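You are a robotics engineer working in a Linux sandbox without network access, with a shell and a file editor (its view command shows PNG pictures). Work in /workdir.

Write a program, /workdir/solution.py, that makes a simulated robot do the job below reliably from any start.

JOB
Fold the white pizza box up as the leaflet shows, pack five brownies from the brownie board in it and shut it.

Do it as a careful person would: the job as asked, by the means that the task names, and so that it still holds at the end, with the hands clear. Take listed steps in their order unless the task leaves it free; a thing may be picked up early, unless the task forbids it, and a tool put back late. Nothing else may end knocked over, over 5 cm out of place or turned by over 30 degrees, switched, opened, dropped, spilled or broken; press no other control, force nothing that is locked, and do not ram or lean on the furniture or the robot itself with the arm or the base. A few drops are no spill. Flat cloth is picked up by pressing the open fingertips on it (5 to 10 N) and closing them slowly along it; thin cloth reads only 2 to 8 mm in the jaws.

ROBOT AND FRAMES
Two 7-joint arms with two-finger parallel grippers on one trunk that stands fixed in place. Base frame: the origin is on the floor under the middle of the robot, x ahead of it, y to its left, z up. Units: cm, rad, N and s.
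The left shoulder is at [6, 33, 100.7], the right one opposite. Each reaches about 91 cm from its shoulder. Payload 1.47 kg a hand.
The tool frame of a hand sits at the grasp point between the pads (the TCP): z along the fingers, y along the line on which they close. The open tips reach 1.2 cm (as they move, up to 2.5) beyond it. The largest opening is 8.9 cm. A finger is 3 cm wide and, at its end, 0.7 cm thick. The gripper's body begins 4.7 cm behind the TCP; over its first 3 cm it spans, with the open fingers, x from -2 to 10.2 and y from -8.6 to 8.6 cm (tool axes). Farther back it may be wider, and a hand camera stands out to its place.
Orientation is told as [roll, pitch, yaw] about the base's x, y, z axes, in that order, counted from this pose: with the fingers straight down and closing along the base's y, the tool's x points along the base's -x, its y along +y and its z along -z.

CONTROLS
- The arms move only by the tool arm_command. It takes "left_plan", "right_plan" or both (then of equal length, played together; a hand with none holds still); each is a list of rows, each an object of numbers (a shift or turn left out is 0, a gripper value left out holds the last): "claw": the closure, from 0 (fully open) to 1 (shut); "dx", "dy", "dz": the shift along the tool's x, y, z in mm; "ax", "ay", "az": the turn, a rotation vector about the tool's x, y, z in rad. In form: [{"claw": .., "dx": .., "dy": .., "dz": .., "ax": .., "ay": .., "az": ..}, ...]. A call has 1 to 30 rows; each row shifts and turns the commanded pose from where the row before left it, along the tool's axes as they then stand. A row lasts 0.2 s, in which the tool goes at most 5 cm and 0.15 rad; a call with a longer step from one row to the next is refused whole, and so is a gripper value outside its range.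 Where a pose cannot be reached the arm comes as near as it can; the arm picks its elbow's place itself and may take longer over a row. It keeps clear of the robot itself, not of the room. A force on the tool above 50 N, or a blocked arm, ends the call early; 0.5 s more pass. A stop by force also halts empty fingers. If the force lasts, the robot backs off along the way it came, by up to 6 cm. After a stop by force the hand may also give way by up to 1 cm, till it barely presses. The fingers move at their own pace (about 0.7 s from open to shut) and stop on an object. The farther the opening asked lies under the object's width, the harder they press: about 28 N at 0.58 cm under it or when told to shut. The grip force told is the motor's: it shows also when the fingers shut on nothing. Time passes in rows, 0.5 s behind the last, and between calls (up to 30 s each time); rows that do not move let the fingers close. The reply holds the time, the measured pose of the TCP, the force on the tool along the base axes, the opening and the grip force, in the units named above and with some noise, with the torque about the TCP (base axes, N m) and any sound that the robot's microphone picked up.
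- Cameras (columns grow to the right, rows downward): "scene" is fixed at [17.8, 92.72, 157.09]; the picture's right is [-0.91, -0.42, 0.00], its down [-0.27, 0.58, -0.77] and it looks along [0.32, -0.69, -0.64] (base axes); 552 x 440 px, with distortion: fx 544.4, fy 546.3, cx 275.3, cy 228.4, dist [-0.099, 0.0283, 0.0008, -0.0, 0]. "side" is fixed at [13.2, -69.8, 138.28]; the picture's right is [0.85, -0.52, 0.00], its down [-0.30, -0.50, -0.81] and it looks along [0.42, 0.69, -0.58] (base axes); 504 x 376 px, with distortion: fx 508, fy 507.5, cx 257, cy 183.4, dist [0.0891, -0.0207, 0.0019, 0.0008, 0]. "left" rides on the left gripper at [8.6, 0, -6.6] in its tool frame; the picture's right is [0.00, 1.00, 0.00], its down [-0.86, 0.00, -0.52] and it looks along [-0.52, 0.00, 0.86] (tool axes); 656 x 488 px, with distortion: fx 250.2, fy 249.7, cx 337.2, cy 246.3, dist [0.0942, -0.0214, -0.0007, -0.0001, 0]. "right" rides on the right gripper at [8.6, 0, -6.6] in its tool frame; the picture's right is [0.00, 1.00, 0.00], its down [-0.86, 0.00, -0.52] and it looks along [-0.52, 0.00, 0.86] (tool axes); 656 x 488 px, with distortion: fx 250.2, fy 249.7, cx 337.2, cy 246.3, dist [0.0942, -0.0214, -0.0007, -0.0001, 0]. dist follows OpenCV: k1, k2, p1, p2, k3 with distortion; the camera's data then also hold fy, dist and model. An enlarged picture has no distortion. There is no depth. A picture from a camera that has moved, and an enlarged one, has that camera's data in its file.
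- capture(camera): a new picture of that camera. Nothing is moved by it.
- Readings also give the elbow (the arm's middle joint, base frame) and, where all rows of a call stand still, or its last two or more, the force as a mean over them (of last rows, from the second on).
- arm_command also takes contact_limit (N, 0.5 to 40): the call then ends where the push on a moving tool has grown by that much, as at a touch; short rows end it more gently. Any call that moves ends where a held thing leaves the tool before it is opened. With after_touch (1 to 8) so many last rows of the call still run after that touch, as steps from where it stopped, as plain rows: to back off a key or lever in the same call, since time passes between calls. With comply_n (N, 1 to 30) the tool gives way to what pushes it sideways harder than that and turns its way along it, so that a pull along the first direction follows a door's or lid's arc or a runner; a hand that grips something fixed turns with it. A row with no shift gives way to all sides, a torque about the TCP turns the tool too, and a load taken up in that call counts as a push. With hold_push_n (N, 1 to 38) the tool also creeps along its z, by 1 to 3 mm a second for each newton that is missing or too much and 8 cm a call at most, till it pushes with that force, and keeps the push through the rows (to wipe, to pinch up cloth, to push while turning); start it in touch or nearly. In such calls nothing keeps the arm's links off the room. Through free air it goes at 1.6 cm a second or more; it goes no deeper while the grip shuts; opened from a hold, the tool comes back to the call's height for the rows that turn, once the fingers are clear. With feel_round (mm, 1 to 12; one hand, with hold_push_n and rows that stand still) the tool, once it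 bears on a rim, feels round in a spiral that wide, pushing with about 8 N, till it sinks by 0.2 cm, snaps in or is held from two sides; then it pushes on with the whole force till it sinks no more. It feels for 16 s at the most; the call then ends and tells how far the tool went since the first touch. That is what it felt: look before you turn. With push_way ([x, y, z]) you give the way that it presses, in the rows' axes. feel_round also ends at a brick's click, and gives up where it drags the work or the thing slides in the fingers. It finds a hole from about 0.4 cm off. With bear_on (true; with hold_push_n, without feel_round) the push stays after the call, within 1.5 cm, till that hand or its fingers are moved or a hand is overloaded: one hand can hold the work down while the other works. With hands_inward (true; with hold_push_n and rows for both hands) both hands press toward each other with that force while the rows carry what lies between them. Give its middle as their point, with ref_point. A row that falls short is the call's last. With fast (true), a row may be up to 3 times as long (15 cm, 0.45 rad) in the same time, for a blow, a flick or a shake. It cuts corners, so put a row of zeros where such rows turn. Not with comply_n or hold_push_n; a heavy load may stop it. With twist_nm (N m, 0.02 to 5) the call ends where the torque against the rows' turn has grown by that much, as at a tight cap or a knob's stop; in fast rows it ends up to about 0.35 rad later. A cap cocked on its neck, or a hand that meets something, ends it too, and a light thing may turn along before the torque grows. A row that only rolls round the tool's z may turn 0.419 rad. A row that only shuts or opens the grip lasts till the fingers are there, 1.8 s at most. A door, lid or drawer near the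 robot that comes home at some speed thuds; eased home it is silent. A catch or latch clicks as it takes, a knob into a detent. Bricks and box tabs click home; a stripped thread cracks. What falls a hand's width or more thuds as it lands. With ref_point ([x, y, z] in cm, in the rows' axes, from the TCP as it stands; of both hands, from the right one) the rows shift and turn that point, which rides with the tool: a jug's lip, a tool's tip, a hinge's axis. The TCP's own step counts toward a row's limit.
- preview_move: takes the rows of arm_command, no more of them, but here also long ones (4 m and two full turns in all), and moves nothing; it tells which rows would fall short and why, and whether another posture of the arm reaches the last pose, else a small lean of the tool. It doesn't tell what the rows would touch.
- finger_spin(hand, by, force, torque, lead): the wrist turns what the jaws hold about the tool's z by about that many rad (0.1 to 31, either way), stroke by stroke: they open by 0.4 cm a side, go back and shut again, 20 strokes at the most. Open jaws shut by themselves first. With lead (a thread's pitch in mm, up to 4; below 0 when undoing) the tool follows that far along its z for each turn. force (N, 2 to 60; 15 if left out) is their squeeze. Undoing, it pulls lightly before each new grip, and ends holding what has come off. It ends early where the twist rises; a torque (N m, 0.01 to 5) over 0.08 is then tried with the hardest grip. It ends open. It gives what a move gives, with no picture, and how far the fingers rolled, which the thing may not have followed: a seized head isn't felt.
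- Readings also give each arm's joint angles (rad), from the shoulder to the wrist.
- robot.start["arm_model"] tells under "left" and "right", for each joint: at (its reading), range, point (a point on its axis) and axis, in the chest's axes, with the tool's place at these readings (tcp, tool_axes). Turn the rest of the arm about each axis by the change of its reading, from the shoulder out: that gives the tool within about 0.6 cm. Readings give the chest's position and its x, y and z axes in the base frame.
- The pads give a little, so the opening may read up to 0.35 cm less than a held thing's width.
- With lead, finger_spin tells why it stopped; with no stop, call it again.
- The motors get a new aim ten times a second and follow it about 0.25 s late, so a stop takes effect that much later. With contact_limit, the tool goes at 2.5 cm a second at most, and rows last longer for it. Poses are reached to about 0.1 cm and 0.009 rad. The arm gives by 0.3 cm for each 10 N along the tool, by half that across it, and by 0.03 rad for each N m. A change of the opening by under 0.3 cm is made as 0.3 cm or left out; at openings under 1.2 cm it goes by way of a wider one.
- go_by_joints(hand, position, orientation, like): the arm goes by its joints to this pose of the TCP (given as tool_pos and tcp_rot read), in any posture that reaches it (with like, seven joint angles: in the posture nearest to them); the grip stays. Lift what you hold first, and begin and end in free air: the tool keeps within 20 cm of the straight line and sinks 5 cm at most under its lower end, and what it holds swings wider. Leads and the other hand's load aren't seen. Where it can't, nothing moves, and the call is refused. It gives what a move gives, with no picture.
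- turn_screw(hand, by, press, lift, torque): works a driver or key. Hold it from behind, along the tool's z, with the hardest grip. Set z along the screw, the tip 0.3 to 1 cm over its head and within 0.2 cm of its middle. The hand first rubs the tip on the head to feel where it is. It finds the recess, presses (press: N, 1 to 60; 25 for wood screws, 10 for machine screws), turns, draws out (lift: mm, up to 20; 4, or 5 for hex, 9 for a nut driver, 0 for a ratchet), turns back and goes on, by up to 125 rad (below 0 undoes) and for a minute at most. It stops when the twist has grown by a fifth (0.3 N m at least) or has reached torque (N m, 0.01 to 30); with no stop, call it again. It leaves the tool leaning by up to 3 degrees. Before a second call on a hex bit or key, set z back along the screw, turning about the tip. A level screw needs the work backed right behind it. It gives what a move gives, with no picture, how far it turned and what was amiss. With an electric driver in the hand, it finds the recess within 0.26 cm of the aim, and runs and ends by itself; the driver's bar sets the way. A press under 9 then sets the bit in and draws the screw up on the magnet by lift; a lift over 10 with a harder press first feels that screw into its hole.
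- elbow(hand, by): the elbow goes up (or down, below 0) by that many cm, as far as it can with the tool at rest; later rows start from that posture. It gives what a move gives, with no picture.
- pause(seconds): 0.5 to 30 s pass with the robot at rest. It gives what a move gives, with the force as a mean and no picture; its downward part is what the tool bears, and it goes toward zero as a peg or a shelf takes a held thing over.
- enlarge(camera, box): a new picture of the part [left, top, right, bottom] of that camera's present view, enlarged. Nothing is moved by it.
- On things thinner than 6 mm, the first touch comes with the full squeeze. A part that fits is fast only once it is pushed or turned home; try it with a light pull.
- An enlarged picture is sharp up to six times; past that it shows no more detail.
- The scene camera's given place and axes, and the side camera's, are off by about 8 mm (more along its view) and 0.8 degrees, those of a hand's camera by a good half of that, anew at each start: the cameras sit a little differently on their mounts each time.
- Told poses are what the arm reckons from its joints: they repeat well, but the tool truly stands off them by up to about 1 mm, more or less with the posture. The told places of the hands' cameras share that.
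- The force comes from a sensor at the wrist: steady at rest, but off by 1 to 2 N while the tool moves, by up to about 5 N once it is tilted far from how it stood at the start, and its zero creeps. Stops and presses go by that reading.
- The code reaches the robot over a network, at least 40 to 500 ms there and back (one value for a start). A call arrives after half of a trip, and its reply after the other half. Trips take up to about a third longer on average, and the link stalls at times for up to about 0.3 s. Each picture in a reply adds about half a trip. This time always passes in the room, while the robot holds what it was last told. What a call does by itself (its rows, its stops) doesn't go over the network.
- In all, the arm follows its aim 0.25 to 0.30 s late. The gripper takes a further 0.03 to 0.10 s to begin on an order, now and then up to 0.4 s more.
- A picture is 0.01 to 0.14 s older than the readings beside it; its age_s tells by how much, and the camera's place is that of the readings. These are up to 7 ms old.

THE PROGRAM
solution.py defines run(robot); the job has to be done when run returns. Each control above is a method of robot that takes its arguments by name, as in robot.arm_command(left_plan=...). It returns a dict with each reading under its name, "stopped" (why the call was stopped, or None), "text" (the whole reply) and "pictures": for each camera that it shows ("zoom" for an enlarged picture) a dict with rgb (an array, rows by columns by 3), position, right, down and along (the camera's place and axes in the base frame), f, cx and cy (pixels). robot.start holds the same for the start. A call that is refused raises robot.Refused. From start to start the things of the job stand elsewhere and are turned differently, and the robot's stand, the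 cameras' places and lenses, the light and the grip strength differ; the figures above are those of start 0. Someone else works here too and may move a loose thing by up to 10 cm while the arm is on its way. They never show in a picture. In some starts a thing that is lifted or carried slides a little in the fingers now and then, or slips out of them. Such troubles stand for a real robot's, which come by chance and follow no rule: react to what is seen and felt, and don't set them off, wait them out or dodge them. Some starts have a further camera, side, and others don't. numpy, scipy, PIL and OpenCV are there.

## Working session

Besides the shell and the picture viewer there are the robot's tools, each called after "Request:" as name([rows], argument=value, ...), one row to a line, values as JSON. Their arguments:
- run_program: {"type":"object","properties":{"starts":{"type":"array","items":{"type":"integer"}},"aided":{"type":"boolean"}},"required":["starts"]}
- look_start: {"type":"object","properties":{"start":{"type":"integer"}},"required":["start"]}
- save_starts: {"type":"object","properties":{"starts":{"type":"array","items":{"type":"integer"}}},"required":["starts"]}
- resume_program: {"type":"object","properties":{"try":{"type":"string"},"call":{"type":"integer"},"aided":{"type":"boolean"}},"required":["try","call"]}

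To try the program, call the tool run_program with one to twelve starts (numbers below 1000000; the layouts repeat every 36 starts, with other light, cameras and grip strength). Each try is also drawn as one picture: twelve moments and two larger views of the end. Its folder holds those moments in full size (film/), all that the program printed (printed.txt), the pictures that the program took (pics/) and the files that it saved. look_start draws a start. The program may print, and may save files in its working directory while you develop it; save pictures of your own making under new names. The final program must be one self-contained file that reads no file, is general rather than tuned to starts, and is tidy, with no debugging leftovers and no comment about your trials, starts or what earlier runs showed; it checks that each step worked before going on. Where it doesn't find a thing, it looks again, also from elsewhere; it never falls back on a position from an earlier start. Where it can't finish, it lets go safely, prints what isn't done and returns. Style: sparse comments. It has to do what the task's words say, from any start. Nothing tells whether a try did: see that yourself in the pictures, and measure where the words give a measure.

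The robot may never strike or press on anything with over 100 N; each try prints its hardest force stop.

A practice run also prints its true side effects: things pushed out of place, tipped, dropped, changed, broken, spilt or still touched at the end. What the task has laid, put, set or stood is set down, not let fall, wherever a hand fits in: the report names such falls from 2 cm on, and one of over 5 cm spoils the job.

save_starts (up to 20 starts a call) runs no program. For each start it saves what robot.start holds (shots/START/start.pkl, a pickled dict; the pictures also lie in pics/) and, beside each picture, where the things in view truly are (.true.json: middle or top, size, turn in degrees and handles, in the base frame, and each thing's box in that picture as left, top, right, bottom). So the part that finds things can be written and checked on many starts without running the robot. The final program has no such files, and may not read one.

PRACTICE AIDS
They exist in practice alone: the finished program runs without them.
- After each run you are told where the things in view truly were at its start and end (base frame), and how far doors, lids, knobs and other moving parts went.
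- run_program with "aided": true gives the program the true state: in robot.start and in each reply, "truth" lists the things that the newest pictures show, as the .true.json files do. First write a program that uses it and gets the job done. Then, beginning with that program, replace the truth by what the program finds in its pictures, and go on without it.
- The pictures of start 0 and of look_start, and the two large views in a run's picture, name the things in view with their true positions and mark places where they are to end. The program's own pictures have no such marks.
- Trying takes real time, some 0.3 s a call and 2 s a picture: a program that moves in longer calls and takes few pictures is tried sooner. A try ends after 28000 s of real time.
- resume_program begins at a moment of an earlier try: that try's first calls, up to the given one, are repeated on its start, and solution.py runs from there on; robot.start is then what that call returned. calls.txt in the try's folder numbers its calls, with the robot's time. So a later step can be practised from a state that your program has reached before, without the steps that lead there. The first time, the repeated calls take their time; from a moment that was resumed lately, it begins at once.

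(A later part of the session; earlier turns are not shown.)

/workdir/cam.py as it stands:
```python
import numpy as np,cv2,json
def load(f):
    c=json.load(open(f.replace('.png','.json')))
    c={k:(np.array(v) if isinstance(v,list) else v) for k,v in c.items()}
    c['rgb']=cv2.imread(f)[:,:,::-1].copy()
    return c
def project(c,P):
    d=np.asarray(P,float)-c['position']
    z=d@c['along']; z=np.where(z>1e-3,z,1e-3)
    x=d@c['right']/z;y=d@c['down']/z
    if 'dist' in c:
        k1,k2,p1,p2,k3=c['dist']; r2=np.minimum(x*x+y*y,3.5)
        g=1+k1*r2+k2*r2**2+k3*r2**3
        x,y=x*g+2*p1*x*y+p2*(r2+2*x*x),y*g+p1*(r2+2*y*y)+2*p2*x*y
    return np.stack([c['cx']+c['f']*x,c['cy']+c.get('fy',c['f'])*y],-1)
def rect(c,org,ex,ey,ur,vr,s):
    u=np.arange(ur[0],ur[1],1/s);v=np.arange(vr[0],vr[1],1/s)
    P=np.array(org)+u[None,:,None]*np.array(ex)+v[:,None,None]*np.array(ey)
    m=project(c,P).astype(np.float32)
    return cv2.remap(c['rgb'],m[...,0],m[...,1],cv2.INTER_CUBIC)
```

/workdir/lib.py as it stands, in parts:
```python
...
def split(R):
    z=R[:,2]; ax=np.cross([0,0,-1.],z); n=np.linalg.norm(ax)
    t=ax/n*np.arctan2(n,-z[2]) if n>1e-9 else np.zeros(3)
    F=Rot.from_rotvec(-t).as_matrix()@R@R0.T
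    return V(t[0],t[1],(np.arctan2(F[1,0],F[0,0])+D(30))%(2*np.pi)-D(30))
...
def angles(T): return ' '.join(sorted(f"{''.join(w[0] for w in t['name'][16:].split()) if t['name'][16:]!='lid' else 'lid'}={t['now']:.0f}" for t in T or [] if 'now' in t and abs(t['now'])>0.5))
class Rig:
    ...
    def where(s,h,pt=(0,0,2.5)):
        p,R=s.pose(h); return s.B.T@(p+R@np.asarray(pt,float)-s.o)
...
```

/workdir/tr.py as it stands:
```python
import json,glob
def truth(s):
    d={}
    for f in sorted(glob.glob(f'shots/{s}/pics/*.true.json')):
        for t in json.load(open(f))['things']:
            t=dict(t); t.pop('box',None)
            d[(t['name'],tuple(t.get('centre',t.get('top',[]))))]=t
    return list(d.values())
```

Request:
resume_program(try="026_start24", call=72, aided=true)

```text
start 24: the program ran to its end; ended at 159 s after 12 calls; force stops 0; side effects: sale box front is still touched; sale box inner is still touched; picture: runs/055_start24/film.png
truly, at the start (base frame, cm): white pizza box middle [52.1, 10.0, 74.1], turned 0.0 degrees; brownie middle [64.8, -31.1, 75.9], turned 97.0 degrees; white pizza box inside top [52.1, 10.1, 74.3], turned 0.0 degrees; brownie middle [63.6, -23.8, 75.9], turned 105.0 degrees; brownie middle [56.5, -32.5, 75.9], turned 96.0 degrees; brownie middle [47.5, -30.3, 75.9], turned 100.0 degrees; brownie middle [55.2, -25.2, 75.9], turned 102.0 degrees; white pizza box left side middle [40.4, 9.9, 74.1], turned to 0.0 degrees (shut 90.0, open 0.0); white pizza box left back ear middle [40.4, 22.1, 74.1], turned to 0.0 degrees (shut 90.0, open 0.0); white pizza box left front ear middle [40.5, -2.3, 74.1], turned to -0.0 degrees (shut 90.0, open 0.0); white pizza box back wall middle [52.1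, 22.2, 74.1], turned to -0.0 degrees (shut 90.0, open 0.0); white pizza box front wall middle [52.2, -2.3, 74.1], turned to -0.0 degrees (shut 90.0, open 0.0); white pizza box wall top middle [52.2, -5.1, 74.1], turned to -0.0 degrees (shut 90.0, open 0.0); white pizza box right side middle [63.8, 10.0, 74.1], turned to 0.0 degrees (shut 90.0, open 0.0); white pizza box inner wall middle [52.2, -8.0, 74.1], turned to 0.0 degrees (shut 90.0, open 0.0); white pizza box right back ear middle [63.8, 22.2, 74.1], turned to 0.0 degrees (shut 90.0, open 0.0)
truly, at the end (base frame, cm): white pizza box middle [51.8, 9.7, 74.2], turned 0.0 degrees; brownie middle [64.8, -31.1, 75.9], turned 97.0 degrees; white pizza box inside top [51.8, 9.9, 74.3], turned 0.0 degrees; brownie middle [63.6, -23.8, 75.9], turned 105.0 degrees; brownie middle [56.5, -32.5, 75.9], turned 96.0 degrees; brownie middle [47.5, -30.3, 75.9], turned 100.0 degrees; brownie middle [55.2, -25.2, 75.9], turned 102.0 degrees; white pizza box left front ear middle [45.6, 0.4, 76.8], turned to 89.6 degrees (shut 90.0, open 0.0); white pizza box inner wall middle [51.9, 0.7, 76.9], turned to 107.2 degrees (shut 90.0, open 0.0); white pizza box front wall middle [51.9, 0.1, 76.7], turned to 89.9 degrees (shut 90.0, open 0.0); white pizza box wall top middle [51.9, 0.4, 79.4], turned to 73.1 degrees (shut 90.0, open 0.0); white pizza box right back ear middle [61.0, 21.9, 76.7], turned to -1.1 degrees (shut 90.0, open 0.0); white pizza box right side middle [61.0, 9.8, 76.7], turned to 88.5 degrees (shut 90.0, open 0.0); white pizza box right front ear middle [58.2, 0.4, 76.8], turned to 89.6 degrees (shut 90.0, open 0.0); white pizza box left side middle [42.6, 9.7, 76.7], turned to 88.5 degrees (shut 90.0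, open 0.0); white pizza box back wall middle [51.8, 22.0, 74.2], turned to -0.0 degrees (shut 90.0, open 0.0)
truly, parts that move: white pizza box left side turns from 90 (shut) to 0 (open) degrees: 0 at the start, 0 to 134.3 on the way, 88.5 at the end; white pizza box left back ear turns from 90 (shut) to 0 (open) degrees: 0 at the start, -0.3 to 1 on the way, 0.7 at the end; white pizza box left front ear turns from 90 (shut) to 0 (open) degrees: -0 at the start, -0.4 to 146.6 on the way, 89.6 at the end; white pizza box back wall turns from 90 (shut) to 0 (open) degrees: -0 at the start, -0.8 to -0 on the way, -0 at the end; white pizza box front wall turns from 90 (shut) to 0 (open) degrees: -0 at the start, -0.1 to 90.5 on the way, 89.9 at the end; white pizza box wall top turns from 90 (shut) to 0 (open) degrees: -0 at the start, -0 to 96.7 on the way, 73.1 at the end; white pizza box right side turns from 90 (shut) to 0 (open) degrees: 0 at the start, 0 to 135.2 on the way, 88.5 at the end; white pizza box inner wall turns from 90 (shut) to 0 (open) degrees: 0 at the start, -0.1 to 109.9 on the way, 107.2 at the end
```

```bash
cd /workdir && ./L | cut -c1-260
```

```text
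[73] t=143.0 r: tip [-3.38 -8.63  0.82] F [-0.6 -2.2  7.2] w 2.59  fw=89 iw=63 lfe=90 ls=90 rbe=-1 rfe=90 rs=90 wt=96
[74] t=144.6 r: tip [-3.4  -8.62  0.81] F [-0.1 -2.3  6.7] w 2.24  fw=89 iw=78 lfe=90 ls=89 rbe=-1 rfe=90 rs=89 wt=86
18.0
[75] t=146.7 r: tip [-3.38 -8.66  0.81] F [-1.5 -2.5  6.9] w 1.98  fw=89 iw=86 lfe=90 ls=89 rbe=-1 rfe=90 rs=89 wt=81
17.7
[76] t=148.8 r: tip [-3.38 -8.66  0.81] F [-1.5 -2.5  6.9] w 1.95  fw=89 iw=88 lfe=90 ls=88 rbe=-1 rfe=90 rs=88 wt=80
16.6
[77] t=152.2 r: tip [-3.37 -8.62  0.77] F [ 0.2 -0.8  2.5] w 0.96  fw=90 iw=110 lfe=90 ls=88 rbe=-1 rfe=90 rs=88 wt=70
11.6
[78] t=153.5 r: tip [-3.45 -8.98  0.74] F [-0.2  3.   5.3] w 0.93  fw=90 iw=108 lfe=90 ls=88 rbe=-1 rfe=90 rs=88 wt=72
[79] t=154.5 r: tip [-3.57 -9.15  0.75] F [-0.5 -0.9  3.4] w 0.93  fw=90 iw=108 lfe=90 ls=88 rbe=-1 rfe=90 rs=88 wt=73
16.7
[80] t=155.6 r: tip [-3.52 -9.11  1.04] F [ 0.1  0.4 -0.6] w 0.93  fw=90 iw=108 lfe=90 ls=88 rbe=-1 rfe=90 rs=88 wt=73
17.1
[81] t=156.7 r: tip [-3.61 -9.13  0.73] F [ 0.3  0.2 -0.3] w 0.93  fw=90 iw=107 lfe=90 ls=88 rbe=-1 rfe=90 rs=88 wt=73
17.2
[82] t=157.7 r: tip [-3.56 -9.1   0.72] F [-1.9 -1.2  5.6] w 0.93  fw=90 iw=107 lfe=90 ls=88 rbe=-1 rfe=90 rs=88 wt=73
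17.2
[83] t=158.8 r: tip [-3.5  -9.07  0.73] F [-3.1 -1.7  9.6] w 0.93  fw=90 iw=107 lfe=90 ls=88 rbe=-1 rfe=90 rs=88 wt=73
16.7
[84] SNAP end fw=90 iw=107 lfe=90 ls=88 rbe=-1 rfe=90 rs=88 wt=73 [([51.8, 9.7, 74.2], 0.0, 0)]
```

```bash
cd /workdir
python3 - <<'E'
import cv2,numpy as np
ims=[]
for s,c in ((0,'left'),(2,'right'),(5,'left'),(13,'left'),(26,'left'),(29,'left'),(31,'right'),(9,'left'),(17,'left'),(20,'right'),(33,'left'),(29,'right')):
    im=cv2.resize(cv2.imread(f'shots/{s}/pics/000_{c}.png'),(400,298),interpolation=cv2.INTER_AREA); cv2.putText(im,f'{s}{c}',(3,14),0,.5,(0,0,255),1); ims.append(im)
cv2.imwrite('v/a.png',np.vstack([np.hstack(ims[i:i+4]) for i in range(0,12,4)]))
import pickle
from tr import truth
for s in range(36):
    T=truth(s); b=[t for t in T if t['name']=='white pizza box']; br=[t['centre'] for t in T if t['name']=='brownie']; bo=[t for t in T if 'board' in t['name']]
    st=pickle.load(open(f'shots/{s}/start.pkl','rb'))
    print(s,b and (b[0]['centre'][:2],b[0]['yaw']),'bo',bo and (bo[0]['centre'][:2],bo[0]['yaw']),'far',round(max(np.hypot(c[0]-6,c[1]+33) for c in br)),'L',np.round(st['left_tool_pos']).astype(int),'R',np.round(st['right_tool_pos']).astype(int),np.round(st['chest position'],0))
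E
```

```text
0 ([52.9, -4.7], -4.0) bo ([53.9, -29.4], 64.0) far 57 L [ 52   0 103] R [ 48 -44 104] [  0.   0. 101.]
1 ([55.5, 6.8], 14.0) bo ([62.0, -27.4], -77.0) far 65 L [ 39   3 108] R [ 38 -26 108] [  0.   0. 101.]
2 ([59.1, -8.1], -6.0) bo [] far 71 L [50  2 97] R [ 39 -32 105] [ -0.   0. 101.]
3 ([52.8, 1.7], -10.0) bo [] far 63 L [ 46   4 100] R [ 41 -32 103] [ -0.  -0. 101.]
4 ([49.7, 8.9], -5.0) bo [] far 53 L [46  4 99] R [ 42 -40 106] [  0.  -0. 101.]
5 ([55.4, -5.9], 33.0) bo ([64.3, -33.2], -103.0) far 67 L [ 46   5 102] R [ 45 -38 100] [ -0.   0. 101.]
6 ([59.6, 1.7], -17.0) bo ([55.4, -28.2], -88.0) far 58 L [ 39   5 109] R [ 44 -43 102] [  0.  -0. 101.]
7 ([55.7, 7.2], -14.0) bo [] far 64 L [ 45  11 100] R [ 39 -25 108] [  0.  -0. 101.]
8 ([57.4, 0.9], 27.0) bo ([60.6, -29.3], 108.0) far 64 L [ 51   2 106] R [ 49 -42 101] [  0.  -0. 101.]
9 ([55.3, 4.7], 23.0) bo ([49.0, -33.7], -177.0) far 47 L [ 54   2 104] R [ 44 -43 100] [  0.   0. 101.]
10 ([54.7, 2.1], -13.0) bo ([55.4, -30.3], -103.0) far 58 L [ 46   2 100] R [ 45 -45  97] [ -0.  -0. 101.]
11 ([60.4, 2.1], -2.0) bo [] far 77 L [ 46   8 102] R [ 42 -33 102] [ -0.   0. 101.]
12 ([54.1, -1.5], 1.0) bo ([54.9, -25.9], -104.0) far 57 L [ 45   8 102] R [ 46 -38  97] [ -0.   0. 101.]
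13 ([64.8, -1.0], -3.0) bo ([72.7, -28.2], 71.0) far 76 L [ 39   4 108] R [ 45 -37 106] [ -0.   0. 101.]
14 ([55.3, -6.8], -1.0) bo [] far 66 L [ 46  -3 105] R [ 43 -51 104] [  0.   0. 101.]
15 ([58.3, 2.5], -8.0) bo [] far 73 L [ 46   7 102] R [ 45 -42 105] [ -0.   0. 101.]
16 ([56.7, 7.8], 11.0) bo ([52.5, -31.0], -81.0) far 55 L [ 46   2 105] R [ 43 -32 100] [  0.   0. 101.]
17 ([62.3, 9.7], 24.0) bo ([66.3, -20.5], -91.0) far 70 L [ 38   9 109] R [ 47 -28  98] [ -0.  -0. 101.]
18 ([63.3, 3.9], -16.0) bo [] far 71 L [ 46   3 102] R [ 37 -28 108] [ -0.   0. 101.]
19 ([63.3, 17.9], 5.0) bo ([63.4, -21.1], 106.0) far 67 L [ 45  11 104] R [ 44 -28 100] [ -0.  -0. 101.]
20 ([61.0, -10.7], 7.0) bo [] far 78 L [46  6 97] R [ 40 -36 105] [ -0.   0. 101.]
21 ([57.5, 5.4], 15.0) bo ([65.8, -29.6], -116.0) far 67 L [46  7 99] R [ 48 -32  97] [  0.   0. 101.]
22 ([54.9, 0.7], -20.0) bo ([59.9, -28.0], 111.0) far 63 L [ 46   5 102] R [ 41 -37 103] [ -0.   0. 101.]
23 ([58.2, 2.2], 17.0) bo [] far 70 L [ 46   3 102] R [ 41 -35 105] [ -0.   0. 101.]
24 ([52.1, 10.0], 0.0) bo [] far 59 L [45 10 98] R [ 48 -43 103] [  0.   0. 101.]
25 ([61.0, 0.5], 38.0) bo [] far 71 L [ 46   8 103] R [ 38 -32 107] [  0.  -0. 101.]
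26 ([54.6, -9.8], -13.0) bo [] far 74 L [ 39  -4 108] R [ 42 -49 106] [  0.  -0. 101.]
27 ([63.2, -5.2], 15.0) bo [] far 82 L [ 46  -1 100] R [ 44 -33 107] [  0.  -0. 101.]
28 ([58.6, 6.4], 21.0) bo [] far 66 L [ 45  10 102] R [ 38 -27 108] [ -0.  -0. 101.]
29 ([54.8, 5.0], -4.0) bo [] far 65 L [ 50   2 102] R [ 47 -45 107] [ -0.   0. 101.]
30 ([51.7, 8.1], -2.0) bo ([55.6, -24.3], -109.0) far 58 L [ 45  13 106] R [ 47 -28 100] [ -0.   0. 101.]
31 ([46.2, 9.4], -25.0) bo ([52.6, -26.8], -98.0) far 55 L [ 39   6 107] R [ 46 -46 100] [ -0.  -0. 101.]
32 ([59.5, 10.6], 21.0) bo ([64.2, -31.1], -90.0) far 67 L [ 46   5 101] R [ 50 -42 101] [  0.  -0. 101.]
33 ([62.8, -5.1], 18.0) bo ([57.4, -34.1], -108.0) far 60 L [ 46   0 106] R [ 44 -40 107] [ -0.   0. 101.]
34 ([62.3, 1.8], 10.0) bo [] far 67 L [ 46   0 100] R [ 38 -37 106] [ -0.   0. 101.]
35 ([56.2, 2.2], 3.0) bo ([51.5, -38.2], -72.0) far 54 L [ 46  -3 108] R [ 43 -48 106] [ -0.   0. 101.]
```

View /workdir/v/a.png

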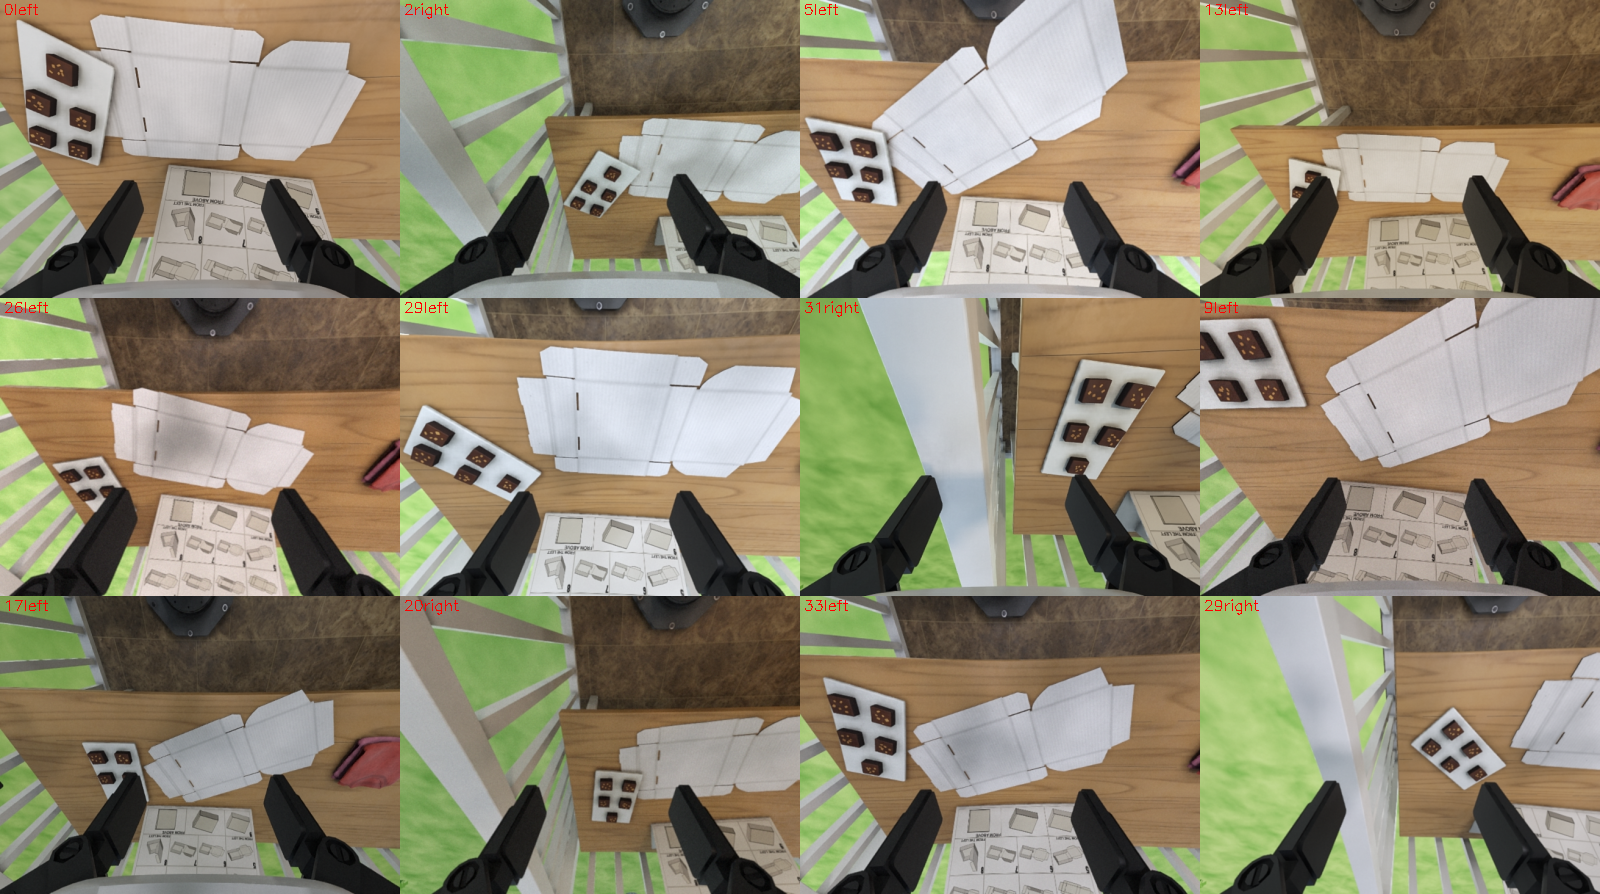

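```bash
cd /workdir && python3 - <<'E'
import cv2,numpy as np,pickle
from tr import truth
from cam import *
st=pickle.load(open('shots/0/start.pkl','rb')); print({k:(type(v).__name__,getattr(v,'shape',None)) for k,v in st['pictures']['left'].items()})
rows=[]
for s in range(36):
    st=pickle.load(open(f'shots/{s}/start.pkl','rb'))
    b=[t for t in truth(s) if t['name']=='white pizza box'][0]; a=np.radians(b['yaw']); ex=np.array([np.cos(a),np.sin(a),0]); ey=np.array([-ex[1],ex[0],0])
    c=st['pictures']['left']; c={k:(np.array(v) if isinstance(v,list) else v) for k,v in c.items()}
    o=np.array([*b['centre'][:2],74.3])
    card=rect(c,o,ex,ey,(-8,8),(-8,20),2).reshape(-1,3); wood=rect(c,o,ex,ey,(15,16.5),(-10,10),2).reshape(-1,3)
    floor=rect(c,np.array([24,0,74.]),np.array([1,0,0]),np.array([0,1,0]),(0,2),(-10,10),2).reshape(-1,3)
    rows.append([*np.median(card,0),*np.median(wood,0),*np.median(floor,0)])
r=np.array(rows); np.set_printoptions(precision=2,suppress=True,linewidth=200)
for n,k in(('card',0),('wood',3),('floor',6)):
    q=r[:,k:k+3]; m=q[:,0]>5; q=q[m]; print(n,'R',np.percentile(q[:,0],[0,10,50,90,100]),'B/R',np.percentile(q[:,2]/q[:,0],[0,10,50,90,100]),'G/R',np.percentile(q[:,1]/q[:,0],[0,10,50,90,100]), 'R/cardR',np.percentile(q[:,0]/r[m,0],[0,10,50,90,100]))
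s=0; st=pickle.load(open(f'shots/{s}/start.pkl','rb'));b=[t for t in truth(s) if t['name']=='white pizza box'][0]; a=np.radians(b['yaw']); ex=np.array([np.cos(a),np.sin(a),0]); ey=np.array([-ex[1],ex[0],0])
c=st['pictures']['left']; c={k:(np.array(v) if isinstance(v,list) else v) for k,v in c.items()}
im=rect(c,np.array([*b['centre'][:2],74.3]),ey,ex,(-23,40),(-17,17),22)
cv2.imwrite('v/a.png',im[:,:,::-1])
E
```

```text
{'position': ('ndarray', (3,)), 'right': ('ndarray', (3,)), 'down': ('ndarray', (3,)), 'along': ('ndarray', (3,)), 'f': ('float', None), 'cx': ('float', None), 'cy': ('float', None), 'fy': ('float', None), 'dist': ('ndarray', (5,)), 'model': ('str', None), 'age_s': ('float', None), 'rgb': ('ndarray', (488, 656, 3))}
card R [159.  167.  192.  222.5 250. ] B/R [0.79 0.91 0.99 1.05 1.08] G/R [0.84 0.95 0.98 1.02 1.04] R/cardR [1. 1. 1. 1. 1.]
wood R [119.   122.   151.25 176.75 196.5 ] B/R [0.4  0.44 0.5  0.57 0.88] G/R [0.64 0.72 0.77 0.82 0.94] R/cardR [0.6  0.7  0.79 0.84 0.94]
floor R [ 45.    46.    57.25 101.25 128.5 ] B/R [0.57 0.65 0.8  0.83 0.84] G/R [0.81 0.84 0.89 0.92 0.93] R/cardR [0.27 0.28 0.3  0.53 0.7 ]
```

View /workdir/v/a.png

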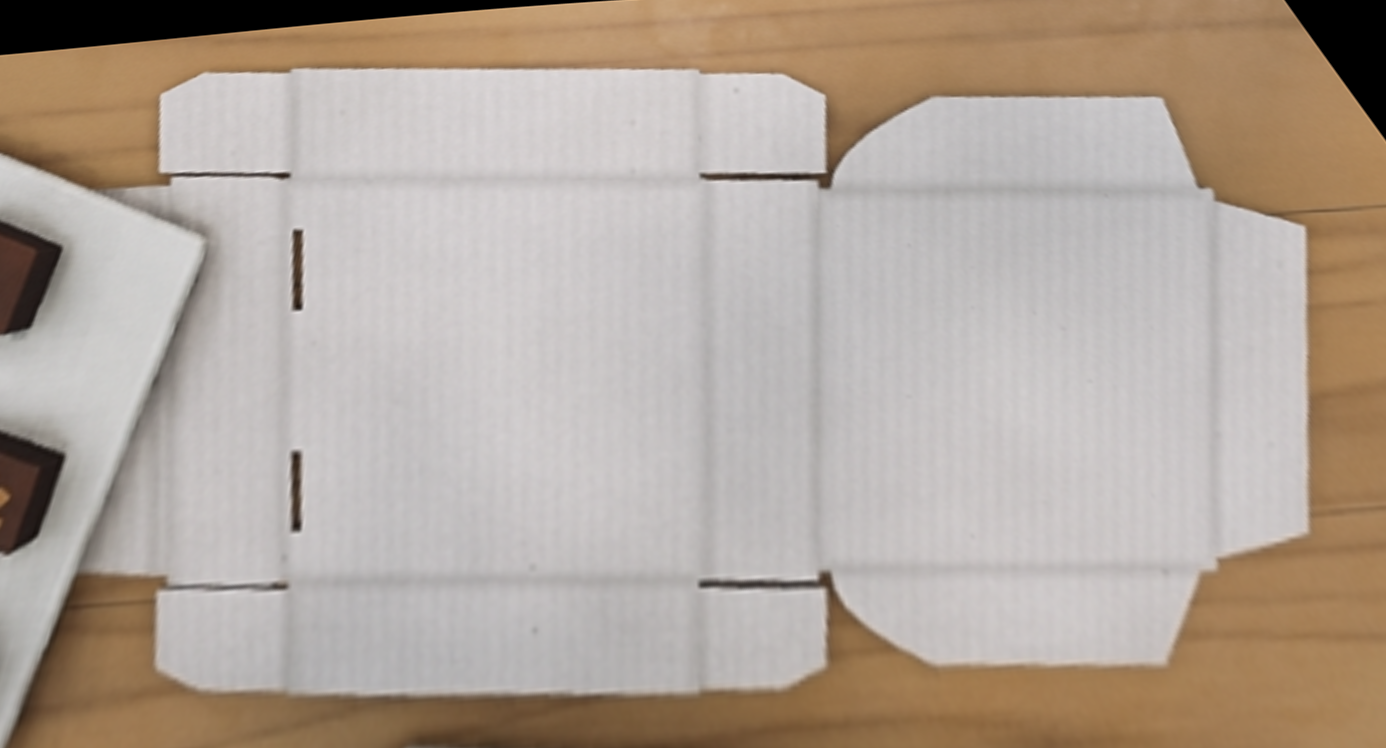

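```bash
mkdir -p /workdir/src && cd /workdir/src && cat > geo.py <<'E'
"""Fold the pizza box, pack five brownies in it and shut it."""
import cv2
import numpy as np
from scipy import ndimage
from scipy.optimize import minimize
from scipy.spatial.transform import Rotation

HANDS = ('left', 'right')
EX, EY, UP = np.eye(3)
FINGERS_DOWN = np.diag([-1.0, 1.0, -1.0])
FULL_OPEN = 8.9
TIP = np.array([0, 0, 2.5])
PAD = 1.45
CARD = 0.3
BROWNIE = np.array([4.0, 4.0, 1.8])
USUAL_TABLE = 74.0


class Trouble(Exception):
    """A step went wrong and may be tried again."""


class GiveUp(Exception):
    """The job can't be finished."""


def vec(*values):
    return np.array(values, float)


def sin(degrees):
    return np.sin(np.radians(degrees))


def cos(degrees):
    return np.cos(np.radians(degrees))


def unit(v):
    return v / np.linalg.norm(v, axis=-1, keepdims=True)


def spin(rotation_vector):
    return Rotation.from_rotvec(rotation_vector).as_matrix()


def turn(axis, degrees):
    return spin(unit(axis) * np.radians(degrees))


def tool(yaw, toward=EY, lean=0.0):
    """Tool axes: fingers down, turned by yaw, the wrist then leant over toward a side."""
    return turn(np.cross(UP, toward), lean) @ turn(UP, yaw) @ FINGERS_DOWN


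def tip_reach(width):
    return TIP[2] + 1.13 * (np.sqrt(30.25 - (width / 2 - 1) ** 2) - 5.41)


class Frame:
    """A level frame on the table."""

    def __init__(self, origin, yaw=0.0):
        self.origin, self.yaw, self.axes = np.array(origin, float), yaw, turn(UP, yaw)

    def world(self, points):
        return self.origin + np.asarray(points, float) @ self.axes.T

    def local(self, points):
        return (np.asarray(points, float) - self.origin) @ self.axes

    def pose(self, place, axes, point=TIP):
        """The TCP pose that puts a point of the tool at a place in this frame."""
        axes = self.axes @ axes
        return self.world(place) - axes @ point, axes


# The blank, from the middle of its base: X across it, Y toward the lid.
SIDE_X, WALL_Y, EAR_Y, WALL_HIGH = 9.15, 9.66, 9.33, 5.12
LID_X, LID_Y, FLAP_Y, FRONT_END = 8.73, 14.77, 33.1, -20.4
WING_HIGH, FLAP_HIGH = 4.42, 4.3


def blank_panels():
    """name: (parent, point on the crease, way out from the crease, outline)"""
    def both(half):
        return half + [(-x, y) for x, y in half[::-1]]

    panels = {
        'base': (None, None, None, both([(SIDE_X, -WALL_Y), (SIDE_X, WALL_Y)])),
        'front wall': ('base', (0, -WALL_Y), -EY, both([(9.25, -14.78), (9.25, -WALL_Y)])),
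        'wall top': ('front wall', (0, -14.78), -EY, both([(8.8, -15.43), (8.8, -14.78)])),
        'inner wall': ('wall top', (0, -15.43), -EY, both([(8.5, FRONT_END), (8.8, -15.43)])),
        'back wall': ('base', (0, WALL_Y), EY, both([(9.25, WALL_Y), (9.25, LID_Y)])),
        'lid': ('back wall', (0, LID_Y), EY, both([(LID_X, LID_Y), (LID_X, FLAP_Y)])),
        'flap': ('lid', (0, FLAP_Y), EY, both([(8.15, FLAP_Y), (6.95, FLAP_Y + FLAP_HIGH)])),
    }
    ear = [(9.45, EAR_Y), (14.1, EAR_Y), (14.1, 13.2), (13.1, 15.2), (9.45, 15.2)]
    side = [(SIDE_X, -EAR_Y), (14.28, -EAR_Y), (14.28, EAR_Y), (SIDE_X, EAR_Y)]
    wing = [(LID_X, 15.4), (9.6, 15.6), (10.5, 16.15), (11.4, 17.15), (12.2, 18.4), (13.15, 20.2),
            (13.15, 30.95), (LID_X, 32.45)]
    tab = [(3.2, -20.7), (6.7, -20.7), (6.7, FRONT_END), (3.2, FRONT_END)]
    for s, word in ((-1, 'near'), (1, 'far')):
        panels[f'{word} side'] = ('base', (s * SIDE_X, 0), s * EX, np.multiply(side, (s, 1)))
        panels[f'{word} front ear'] = (f'{word} side', (0, -EAR_Y), -EY, np.multiply(ear, (s, -1)))
        panels[f'{word} back ear'] = (f'{word} side', (0, EAR_Y), EY, np.multiply(ear, (s, 1)))
        panels[f'{word} wing'] = ('lid', (s * LID_X, 0), s * EX, np.multiply(wing, (s, 1)))
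        panels[f'{word} tab'] = ('inner wall', None, None, np.multiply(tab, (s, 1)))
    return panels


class Panel:
    def __init__(self, parent, crease, out, outline):
        self.parent, self.out = parent, out
        self.crease = None if crease is None else vec(*crease, CARD / 2)
        self.corners = np.array([(x, y, CARD / 2) for x, y in outline])
        ends = np.roll(self.corners, -1, 0)
        normals = np.cross(unit(ends - self.corners), UP)
        normals *= np.sign(((self.corners - self.corners.mean(0)) * normals).sum(1))[:, None]
        self.normals, self.bounds = normals, (normals * self.corners).sum(1)
        rim = [(a + (b - a) * (k + 0.5) / n, normal)
               for a, b, normal in zip(self.corners, ends, normals)
               for n in [int(np.linalg.norm(b - a) / 0.9)] for k in range(n)]
        self.rim, self.rim_out = map(np.array, zip(*rim))

    def covers(self, points):
        return (points @ self.normals.T <= self.bounds + 1e-6).all(-1)


PANELS = {name: Panel(*spec) for name, spec in blank_panels().items()}
CREASES = [name for name, panel in PANELS.items() if panel.crease is not None]
SIDE_NAME = {-1: 'near', 1: 'far'}


def lineage(name):
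    return [] if name is None else [name] + lineage(PANELS[name].parent)


def folded(frame, angles):
    """Rotation and shift that take each panel from the flat blank into the base frame."""
    placed = {None: (frame.axes, frame.origin)}
    for name, panel in PANELS.items():
        axes, shift = placed[panel.parent]
        if panel.crease is not None:
            fold = turn(np.cross(panel.out, UP), angles[name])
            axes, shift = axes @ fold, shift + axes @ (panel.crease - fold @ panel.crease)
        placed[name] = axes, shift
    del placed[None]
    return placed
E
cat > eyes.py <<'E'


def block(xs, ys, zs):
    return np.array([(x, y, z) for x in xs for y in ys for z in zs], float)


def hand_parts(width):
    """Convex pieces of a gripper, in its tool frame."""
    h, tip = width / 2, tip_reach(width)
    parts = [block((-3.9, 3.9), (-5.6, 5.6), (-4.6, -18)), block((-6, 6), (-6, 6), (-8, -32))]
    for s in (-1, 1):
        root = block((-1.9, 1.9), (s * (h - 0.2), s * (h + 2.0)), [tip - 4.3])
        parts.append(np.vstack([root, block((-1.8, 1.8), (s * (h - 0.2), s * (h + 1.0)), [tip + 0.2])]))
        parts.append(np.vstack([root, block((-2.3, 2.3), (s * h * 0.6, s * (h + 5.0)), (tip - 6, -7))]))
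    return parts


class View:
    """A picture with its camera; mount is the correction (shift, turn) in the camera's own axes."""

    def __init__(self, picture, name, hands, mount):
        self.name, self.mount = name, mount
        self.told_place = np.array(picture['position'], float)
        self.told_axes = np.column_stack([picture[k] for k in ('right', 'down', 'along')])
        self.focal = vec(picture['f'], picture.get('fy', picture['f']))
        self.centre = vec(picture['cx'], picture['cy'])
        self.lens = picture.get('dist', np.zeros(5))
        self.rgb = np.asarray(picture['rgb'], np.float32)
        self.balance(np.ones(3))
        self.hidden = self.mask(hands)

    @property
    def place(self):
        return self.told_place + self.told_axes @ self.mount[:3]

    @property
    def axes(self):
        return self.told_axes @ spin(self.mount[3:])

    def balance(self, white):
        self.colour = cv2.GaussianBlur(self.rgb, (0, 0), 0.6) * np.float32(np.mean(white) / white)
        r, g, b = cv2.split(self.colour)
        self.pale = b - 0.55 * np.maximum(r, g)
        self.light = np.percentile(self.colour.max(2)[::4, ::4], 90)
        self.card = (self.pale > 0.17 * r + 4) & (r > 0.3 * self.light)

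    def project(self, points):
        local = (points - self.place) @ self.axes
        x, y = np.moveaxis(local[..., :2] / np.maximum(local[..., 2:], 0.2), -1, 0)
        k1, k2, p1, p2, k3 = self.lens
        r2 = np.minimum(x * x + y * y, 3.5)
        gain = 1 + r2 * (k1 + r2 * (k2 + r2 * k3))
        bent = [x * gain + 2 * p1 * x * y + p2 * (r2 + 2 * x * x), y * gain + p1 * (r2 + 2 * y * y) + 2 * p2 * x * y]
        edge = (np.abs(x) > 2) | (np.abs(y) > 2)
        return self.centre + self.focal * np.where(edge[..., None], np.stack([x, y], -1), np.stack(bent, -1))

    def rays(self, pixels):
        matrix = np.array([[self.focal[0], 0, self.centre[0]], [0, self.focal[1], self.centre[1]], [0, 0, 1]])
        flat = cv2.undistortPoints(np.reshape(pixels, (-1, 1, 2)).astype(float), matrix, np.array(self.lens, float))
        return np.column_stack([flat[:, 0], np.ones(len(flat))]) @ self.axes.T

    def mask(self, hands):
        hidden = np.zeros(self.rgb.shape[:2], np.uint8)
        for name, (place, axes, width) in hands.items():
            parts = hand_parts(width)
            if name == self.name:
                del parts[1]
            else:
                parts.append(block((0, 11.3), (-2.5, 2.5), (-5.5, -13)))
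            for part in parts:
                corners = place + part @ axes.T
                t = np.linspace(0, 1, 7)[:, None, None, None]
                points = (corners[:, None] * t + corners[None] * (1 - t)).reshape(-1, 3)
                points = points[(points - self.place) @ self.axes[:, 2] > 1.5]
                if len(points) > 2:
                    cv2.fillConvexPoly(hidden, cv2.convexHull(self.project(points).astype(np.int32)), 1)
        hidden[[0, -1]] = hidden[:, [0, -1]] = 1
        return ndimage.binary_dilation(hidden, iterations=3)

    def at(self, image, pixels):
        cols, rows = np.moveaxis(np.rint(pixels).astype(int), -1, 0)
        return image[np.clip(rows, 0, image.shape[0] - 1), np.clip(cols, 0, image.shape[1] - 1)]

    def steps(self, pixels, normals, reach):
        """How sharply white card ends along each normal, at half-pixel offsets up to reach."""
        offsets = np.arange(-reach - 1, reach + 1.1, 0.5)
        beside = normals[:, ::-1] * (1, -1)
        spots = (pixels[:, None, None] + offsets[:, None, None] * normals[:, None, None]
                 + vec(-2, -1, 0, 1, 2)[:, None] * beside[:, None, None])
        profile = ndimage.map_coordinates(self.pale, [spots[..., 1], spots[..., 0]], order=1, mode='nearest').mean(2)
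        inside = np.maximum(profile[:, :-4], 0.12 * self.light)
        return offsets[2:-2], (profile[:, :-4] - profile[:, 4:]), inside


def first_hit(placed, eye, targets):
    """Index of the white face that each ray meets first; -1 for none and for cut edges."""
    nearest, face = np.full(len(targets), np.inf), np.full(len(targets), -1)
    for index, (name, (axes, shift)) in enumerate(placed.items()):
        start, ways = (eye - shift) @ axes, (targets - eye) @ axes
        facing = np.sign(start[2] - CARD / 2)
        for depth, label in ((1, index), (0, -1), (-1, -1)):
            t = (CARD / 2 * (1 + depth * facing) - start[2]) / (ways[:, 2] + 1e-12)
            hit = (t > 0) & (t < nearest - 1e-6) & PANELS[name].covers(start + t[:, None] * ways)
            nearest[hit], face[hit] = t[hit], label
    return face


class Outline:
    """The points at which a view should show the box's white faces end."""

    def __init__(self, view, placed):
        eye, parts = view.place, []
        for index, (name, (axes, shift)) in enumerate(placed.items()):
            panel, normal = PANELS[name], axes[:, 2]
            points = panel.rim @ axes.T + shift
            points += normal * CARD / 2 * np.sign((eye - points[0]) @ normal)
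            out = panel.rim_out @ axes.T
            across = unit(np.cross(np.cross(out, normal), points - eye))
            across *= np.sign((across * out).sum(1))[:, None]
            parts.append((points, across, np.full(len(points), index)))
        points, across, owner = map(np.concatenate, zip(*parts))
        pixel = across * np.linalg.norm(points - eye, axis=1)[:, None] / view.focal[0]
        probes = np.concatenate([points + k * pixel for k in (-2.0, 1.2, 3.5)])
        inner, close, beyond = first_hit(placed, eye, probes).reshape(3, -1)
        pixels = view.project(points)
        keep = (inner == owner) & (close < 0) & ~view.at(view.hidden, pixels)
        self.points, self.across, self.owner, self.pixels = points[keep], across[keep], owner[keep], pixels[keep]
        self.free = beyond[keep] < 0
        self.normals = unit(view.project(self.points + 0.05 * self.across) - self.pixels)

    def slope(self, view, motion):
        """Pixels along the normals for each unit of a motion of the points."""
        return ((view.project(self.points + 1e-3 * motion) - self.pixels) * self.normals).sum(1) / 1e-3

    def measure(self, view, reach):
        """Offset to the edge seen near each point, and how clear that edge is (0 to 1)."""
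        offsets, steps, inside = view.steps(self.pixels, self.normals, reach)
        clear = np.clip(steps / inside / np.where(self.free, 0.45, 0.22)[:, None], 0, 1)
        best = np.argmax(steps * np.exp(-0.5 * (offsets / (reach + 1.0)) ** 2), 1)
        rows, best = np.arange(len(best)), np.clip(best, 1, len(offsets) - 2)
        a, b, c = (steps[rows, best + k] for k in (-1, 0, 1))
        fine = np.clip((c - a) / np.maximum(2 * (2 * b - a - c), 1e-6), -1, 1)
        return offsets[best] + 0.5 * fine, clear[rows, best]


class Box:
    """What is known of the box: where its base lies and how far each crease is folded."""

    def __init__(self, frame):
        self.frame, self.angles = frame, dict.fromkeys(CREASES, 0.0)

    def agreement(self, views, angles=None, panel='base'):
        """Numbers of outline points of a panel and what hangs on it that are seen, and looked for."""
        placed = folded(self.frame, angles or self.angles)
        wanted = [k for k, name in enumerate(PANELS) if panel in lineage(name)]
        seen = total = 0
        for view in views:
            outline = Outline(view, placed)
            offset, clear = outline.measure(view, 2)
            mine = np.isin(outline.owner, wanted)
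            seen += (clear * np.exp(-0.5 * (offset / 1.6) ** 2))[mine].sum()
            total += mine.sum()
        return seen, total

    def scan(self, views, name, low, high, step=3):
        def score(angle):
            seen, total = self.agreement(views, {**self.angles, name: angle})
            return seen - 0.3 * total

        self.angles[name] = float(max(np.arange(low, high + 1, step), key=score))

    def search(self, views, span, swing):
        """Coarse search for the place, within span (cm) and swing (degrees) of the present one."""
        shifts = np.arange(-span, span + 0.1, 1.25)
        shifts = block(shifts, shifts, [0])
        placed, probes = folded(self.frame, self.angles), []
        for view in views:
            blind, view.hidden = view.hidden, np.zeros_like(view.hidden)
            outline = Outline(view, placed)
            view.hidden = blind
            points, across = (a[outline.free][::2] for a in (outline.points, outline.across))
            inner = points - 1.2 * across
            outer = points + 1.2 * across
            sign = np.where(view.hidden, 0, np.where(view.card, 1, -1))
            for spots, weight, on_box in ((inner, 1.0, True), (outer, -0.7, False)):
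                spots = spots[(first_hit(placed, view.place, spots) >= 0) == on_box]
                probes.append((view, weight * sign, self.frame.local(spots)))
        best = -np.inf
        origin, yaw = self.frame.origin, self.frame.yaw
        for angle in np.arange(-swing, swing + 0.1, 4):
            frame = Frame(origin, yaw + angle)
            score = sum(view.at(sign, view.project(frame.world(spots) + shifts[:, None])).sum(1)
                        for view, sign, spots in probes)
            if score.max() > best:
                best, self.frame = score.max(), Frame(origin + shifts[score.argmax()], frame.yaw)

    def fit(self, views, reaches=(10, 7, 5, 3, 2, 2), height=False, mounts=()):
        """Fit place, yaw and creases to the edges seen; if asked, the table's height and camera mounts too."""
        first = 4 + len(CREASES)
        spread = np.r_[3, 3, 3 if height else 1e-4, 0.2, [0.08 if self.angles[n] else 1e-4 for n in CREASES],
                       np.tile([0.4] * 3 + [0.008] * 3, len(mounts))]
        moved = np.r_[np.zeros(first), np.ravel(mounts)]
        for reach in reaches:
            placed = folded(self.frame, self.angles)
            normal, target = np.diag(spread ** -2.0), -moved / spread ** 2
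            for view in views:
                outline = Outline(view, placed)
                points = outline.points
                slopes = np.zeros((len(points), len(spread)))
                for k, motion in enumerate((EX, EY, UP, np.cross(UP, points - self.frame.origin))):
                    slopes[:, k] = outline.slope(view, motion)
                for k, name in enumerate(CREASES, 4):
                    (axes, shift), panel = placed[name], PANELS[name]
                    hung = np.array([name in lineage(other) for other in PANELS])[outline.owner]
                    motion = np.cross(axes @ np.cross(panel.out, UP), points - shift - axes @ panel.crease)
                    slopes[:, k] = outline.slope(view, motion) * hung
                for m, mount in enumerate(mounts):
                    if mount is view.mount:
                        for k, axis in enumerate(view.axes.T, first + 6 * m):
                            slopes[:, k] = outline.slope(view, -axis)
                            slopes[:, k + 3] = outline.slope(view, -np.cross(axis, points - view.place))
                offset, clear = outline.measure(view, reach)
                weight = clear ** 2 * np.where(outline.free, 1, 0.4) / (1 + (offset / (0.5 * reach)) ** 2) ** 2
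                normal += (slopes.T * weight) @ slopes
                target += slopes.T @ (weight * offset)
            step = np.linalg.solve(normal, target)
            moved += step
            self.frame = Frame(self.frame.origin + step[:3], self.frame.yaw + np.degrees(step[3]))
            for k, name in enumerate(CREASES, 4):
                if self.angles[name]:
                    self.angles[name] += np.degrees(step[k])
            for m, mount in enumerate(mounts):
                mount += step[first + 6 * m:][:6]

    def white(self, view):
        """The card's colour in a view, or None if too little of it shows."""
        outline = Outline(view, folded(self.frame, self.angles))
        pixels = view.project(outline.points - 0.7 * outline.across)
        colours = view.at(view.rgb, pixels)[view.at(view.card, pixels)]
        return np.median(colours, 0) if len(colours) > 30 else None
E
cd .. && cat > t_find.py <<'E'
import pickle,time,sys
exec(open('src/geo.py').read()+open('src/eyes.py').read())
from tr import truth
def hands(r): return {h:(np.array(r[h+'_tool_pos']),Rotation.from_euler('xyz',r[h+'_tcp_rot']).as_matrix()@FINGERS_DOWN,r[h+'_width']) for h in HANDS}
def draw(v,box):
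    im=np.ascontiguousarray(v.rgb[:,:,::-1].astype(np.uint8)); im[v.hidden]//=2; im=cv2.resize(im,None,fx=2,fy=2)
    o=Outline(v,folded(box.frame,box.angles)); off,cl=o.measure(v,2)
    for p,f,c,d in zip(o.pixels,o.free,cl,off): cv2.circle(im,tuple((p*2+.5).round().astype(int)),2,((0,160,0) if f else (255,0,0)) if c*np.exp(-.5*(d/1.6)**2)>.5 else (0,0,255),-1)
    return im
if __name__=='__main__':
  for s in eval(sys.argv[1]):
    st=pickle.load(open(f'shots/{s}/start.pkl','rb')); t0=time.time()
    V=[View(st['pictures'][h],h,hands(st),np.zeros(6)) for h in HANDS]
    box=Box(Frame((56,3,74))); box.search(V,20,60); t1=time.time(); c=box.frame
    box.fit(V,height=True,mounts=[v.mount for v in V])
    b=[t for t in truth(s) if t['name']=='white pizza box'][0]
    se,to=box.agreement(V)
    print(s,(c.origin[:2]-b['centre'][:2]).round(1),round(c.yaw-b['yaw']),(box.frame.origin-[*b['centre'][:2],74]).round(2),round(box.frame.yaw-b['yaw'],1),round(se/to,2),to,'t %.1f %.1f'%(t1-t0,time.time()-t1))
  cv2.imwrite('v/a.png',np.hstack([cv2.resize(draw(v,box),(800,595),interpolation=cv2.INTER_AREA) for v in V]))
E
python3 t_find.py "list(range(35,-1,-1))"
```

```text
35 [-0.2 -0.5] 1 [-0.32  0.34  0.03] 0.2 0.95 243 t 1.4 0.1
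34 [-0.  -0.1] 2 [ 0.31  0.04 -0.49] 0.1 0.96 227 t 1.4 0.1
33 [ 0.7 -0.7] 2 [ 0.06 -0.06  0.45] 0.5 0.96 264 t 1.0 0.1
32 [ 0.2 -0.1] -1 [0.07 0.04 0.04] -0.0 0.94 216 t 0.9 0.1
31 [-0.2 -0.2] 1 [-0.04  0.23 -0.6 ] 0.8 0.95 193 t 1.0 0.1
30 [-0.7 -0.1] -2 [ 0.18 -0.35 -0.23] -0.4 0.95 263 t 0.9 0.2
29 [1.2 0.5] 0 [-0.1   0.01  0.8 ] -0.1 0.93 249 t 1.3 0.1
28 [-0.1  0.3] -1 [ 0.53 -0.11  0.11] -0.4 0.96 269 t 1.0 0.1
27 [ 0.3 -0.5] 1 [-0.42 -0.18  0.33] 0.2 0.96 273 t 1.0 0.1
26 [0.1 0.3] 1 [-0.27  0.08  0.81] -0.3 0.97 239 t 0.9 0.1
25 [0. 0.] -2 [ 0.16 -0.13 -0.19] -0.4 0.95 276 t 1.0 0.1
24 [ 0.1 -0.8] 0 [ 0.02 -0.04  0.27] 0.1 0.93 224 t 1.1 0.1
23 [-1.  -0.5] -1 [ 0.17 -0.11  0.03] -0.3 0.95 256 t 1.0 0.1
22 [-0.1 -0.2] 0 [ 0.23 -0.19 -0.3 ] -0.2 0.96 262 t 1.0 0.1
21 [-0.2  0.1] 1 [-0.37  0.23  0.12] -0.3 0.92 228 t 0.9 0.1
20 [ 0.  -0.1] -3 [ 0.48 -0.19  0.33] -0.9 0.87 272 t 0.9 0.1
19 [0.2 0.1] 3 [ 0.61  0.02 -0.22] 0.1 0.95 197 t 1.0 0.1
18 [ 0.2 -0.9] 0 [-0.18 -0.06 -0.45] -0.6 0.97 268 t 1.0 0.1
17 [-0.   0.8] 0 [ 0.07  0.18 -0.11] -0.2 0.97 221 t 1.0 0.1
16 [-0.7 -1. ] -3 [-0.29 -0.3  -0.22] -0.5 0.95 228 t 0.9 0.1
15 [0.2 0.5] 0 [ 0.15  0.13 -0.09] 0.0 0.96 240 t 1.0 0.2
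14 [ 0.7 -0.2] 1 [-0.01 -0.23  0.43] -0.3 0.9 248 t 1.0 0.1
13 [-0.   0.2] 3 [-0.46 -0.09  0.1 ] 0.4 0.93 225 t 1.0 0.1
12 [-0.6 -0.5] -1 [ 0.23 -0.19 -0.18] 0.1 0.79 241 t 1.0 0.2
11 [ 0.6 -0.4] 2 [ 0.15  0.13 -0.12] 0.3 0.96 225 t 1.0 0.2
10 [0.  0.9] 1 [-0.22 -0.08  0.81] -0.1 0.95 222 t 1.0 0.1
9 [ 0.7 -0.5] 1 [ 0.18  0.07 -0.29] -0.0 0.95 208 t 1.0 0.1
8 [-0.1 -0.4] 1 [ 0.37  0.06 -0.16] 0.4 0.96 226 t 1.0 0.1
7 [ 0.3 -0.5] 2 [-0.07 -0.04 -0.2 ] 0.4 0.95 283 t 1.0 0.2
6 [0.1 0.1] 1 [-0.06  0.07  0.39] -0.0 0.96 212 t 1.0 0.1
5 [-0.6  0.2] -1 [-0.09  0.   -0.34] 0.2 0.87 224 t 0.9 0.1
4 [0.  0.3] -3 [-0.08 -0.11 -0.32] -0.8 0.95 227 t 0.9 0.1
3 [-0.5  0.1] -2 [-0.05 -0.06 -0.54] 0.2 0.93 266 t 0.9 0.1
2 [-0.6 -0.2] 2 [ 0.08 -0.   -0.44] 0.6 0.88 295 t 1.0 0.1
1 [ 0.5 -0. ] 2 [-0.09  0.25  0.12] -0.0 0.97 271 t 1.0 0.1
0 [0.6 0.2] 0 [ 0.15 -0.37  0.27] -0.3 0.85 264 t 0.9 0.1
```

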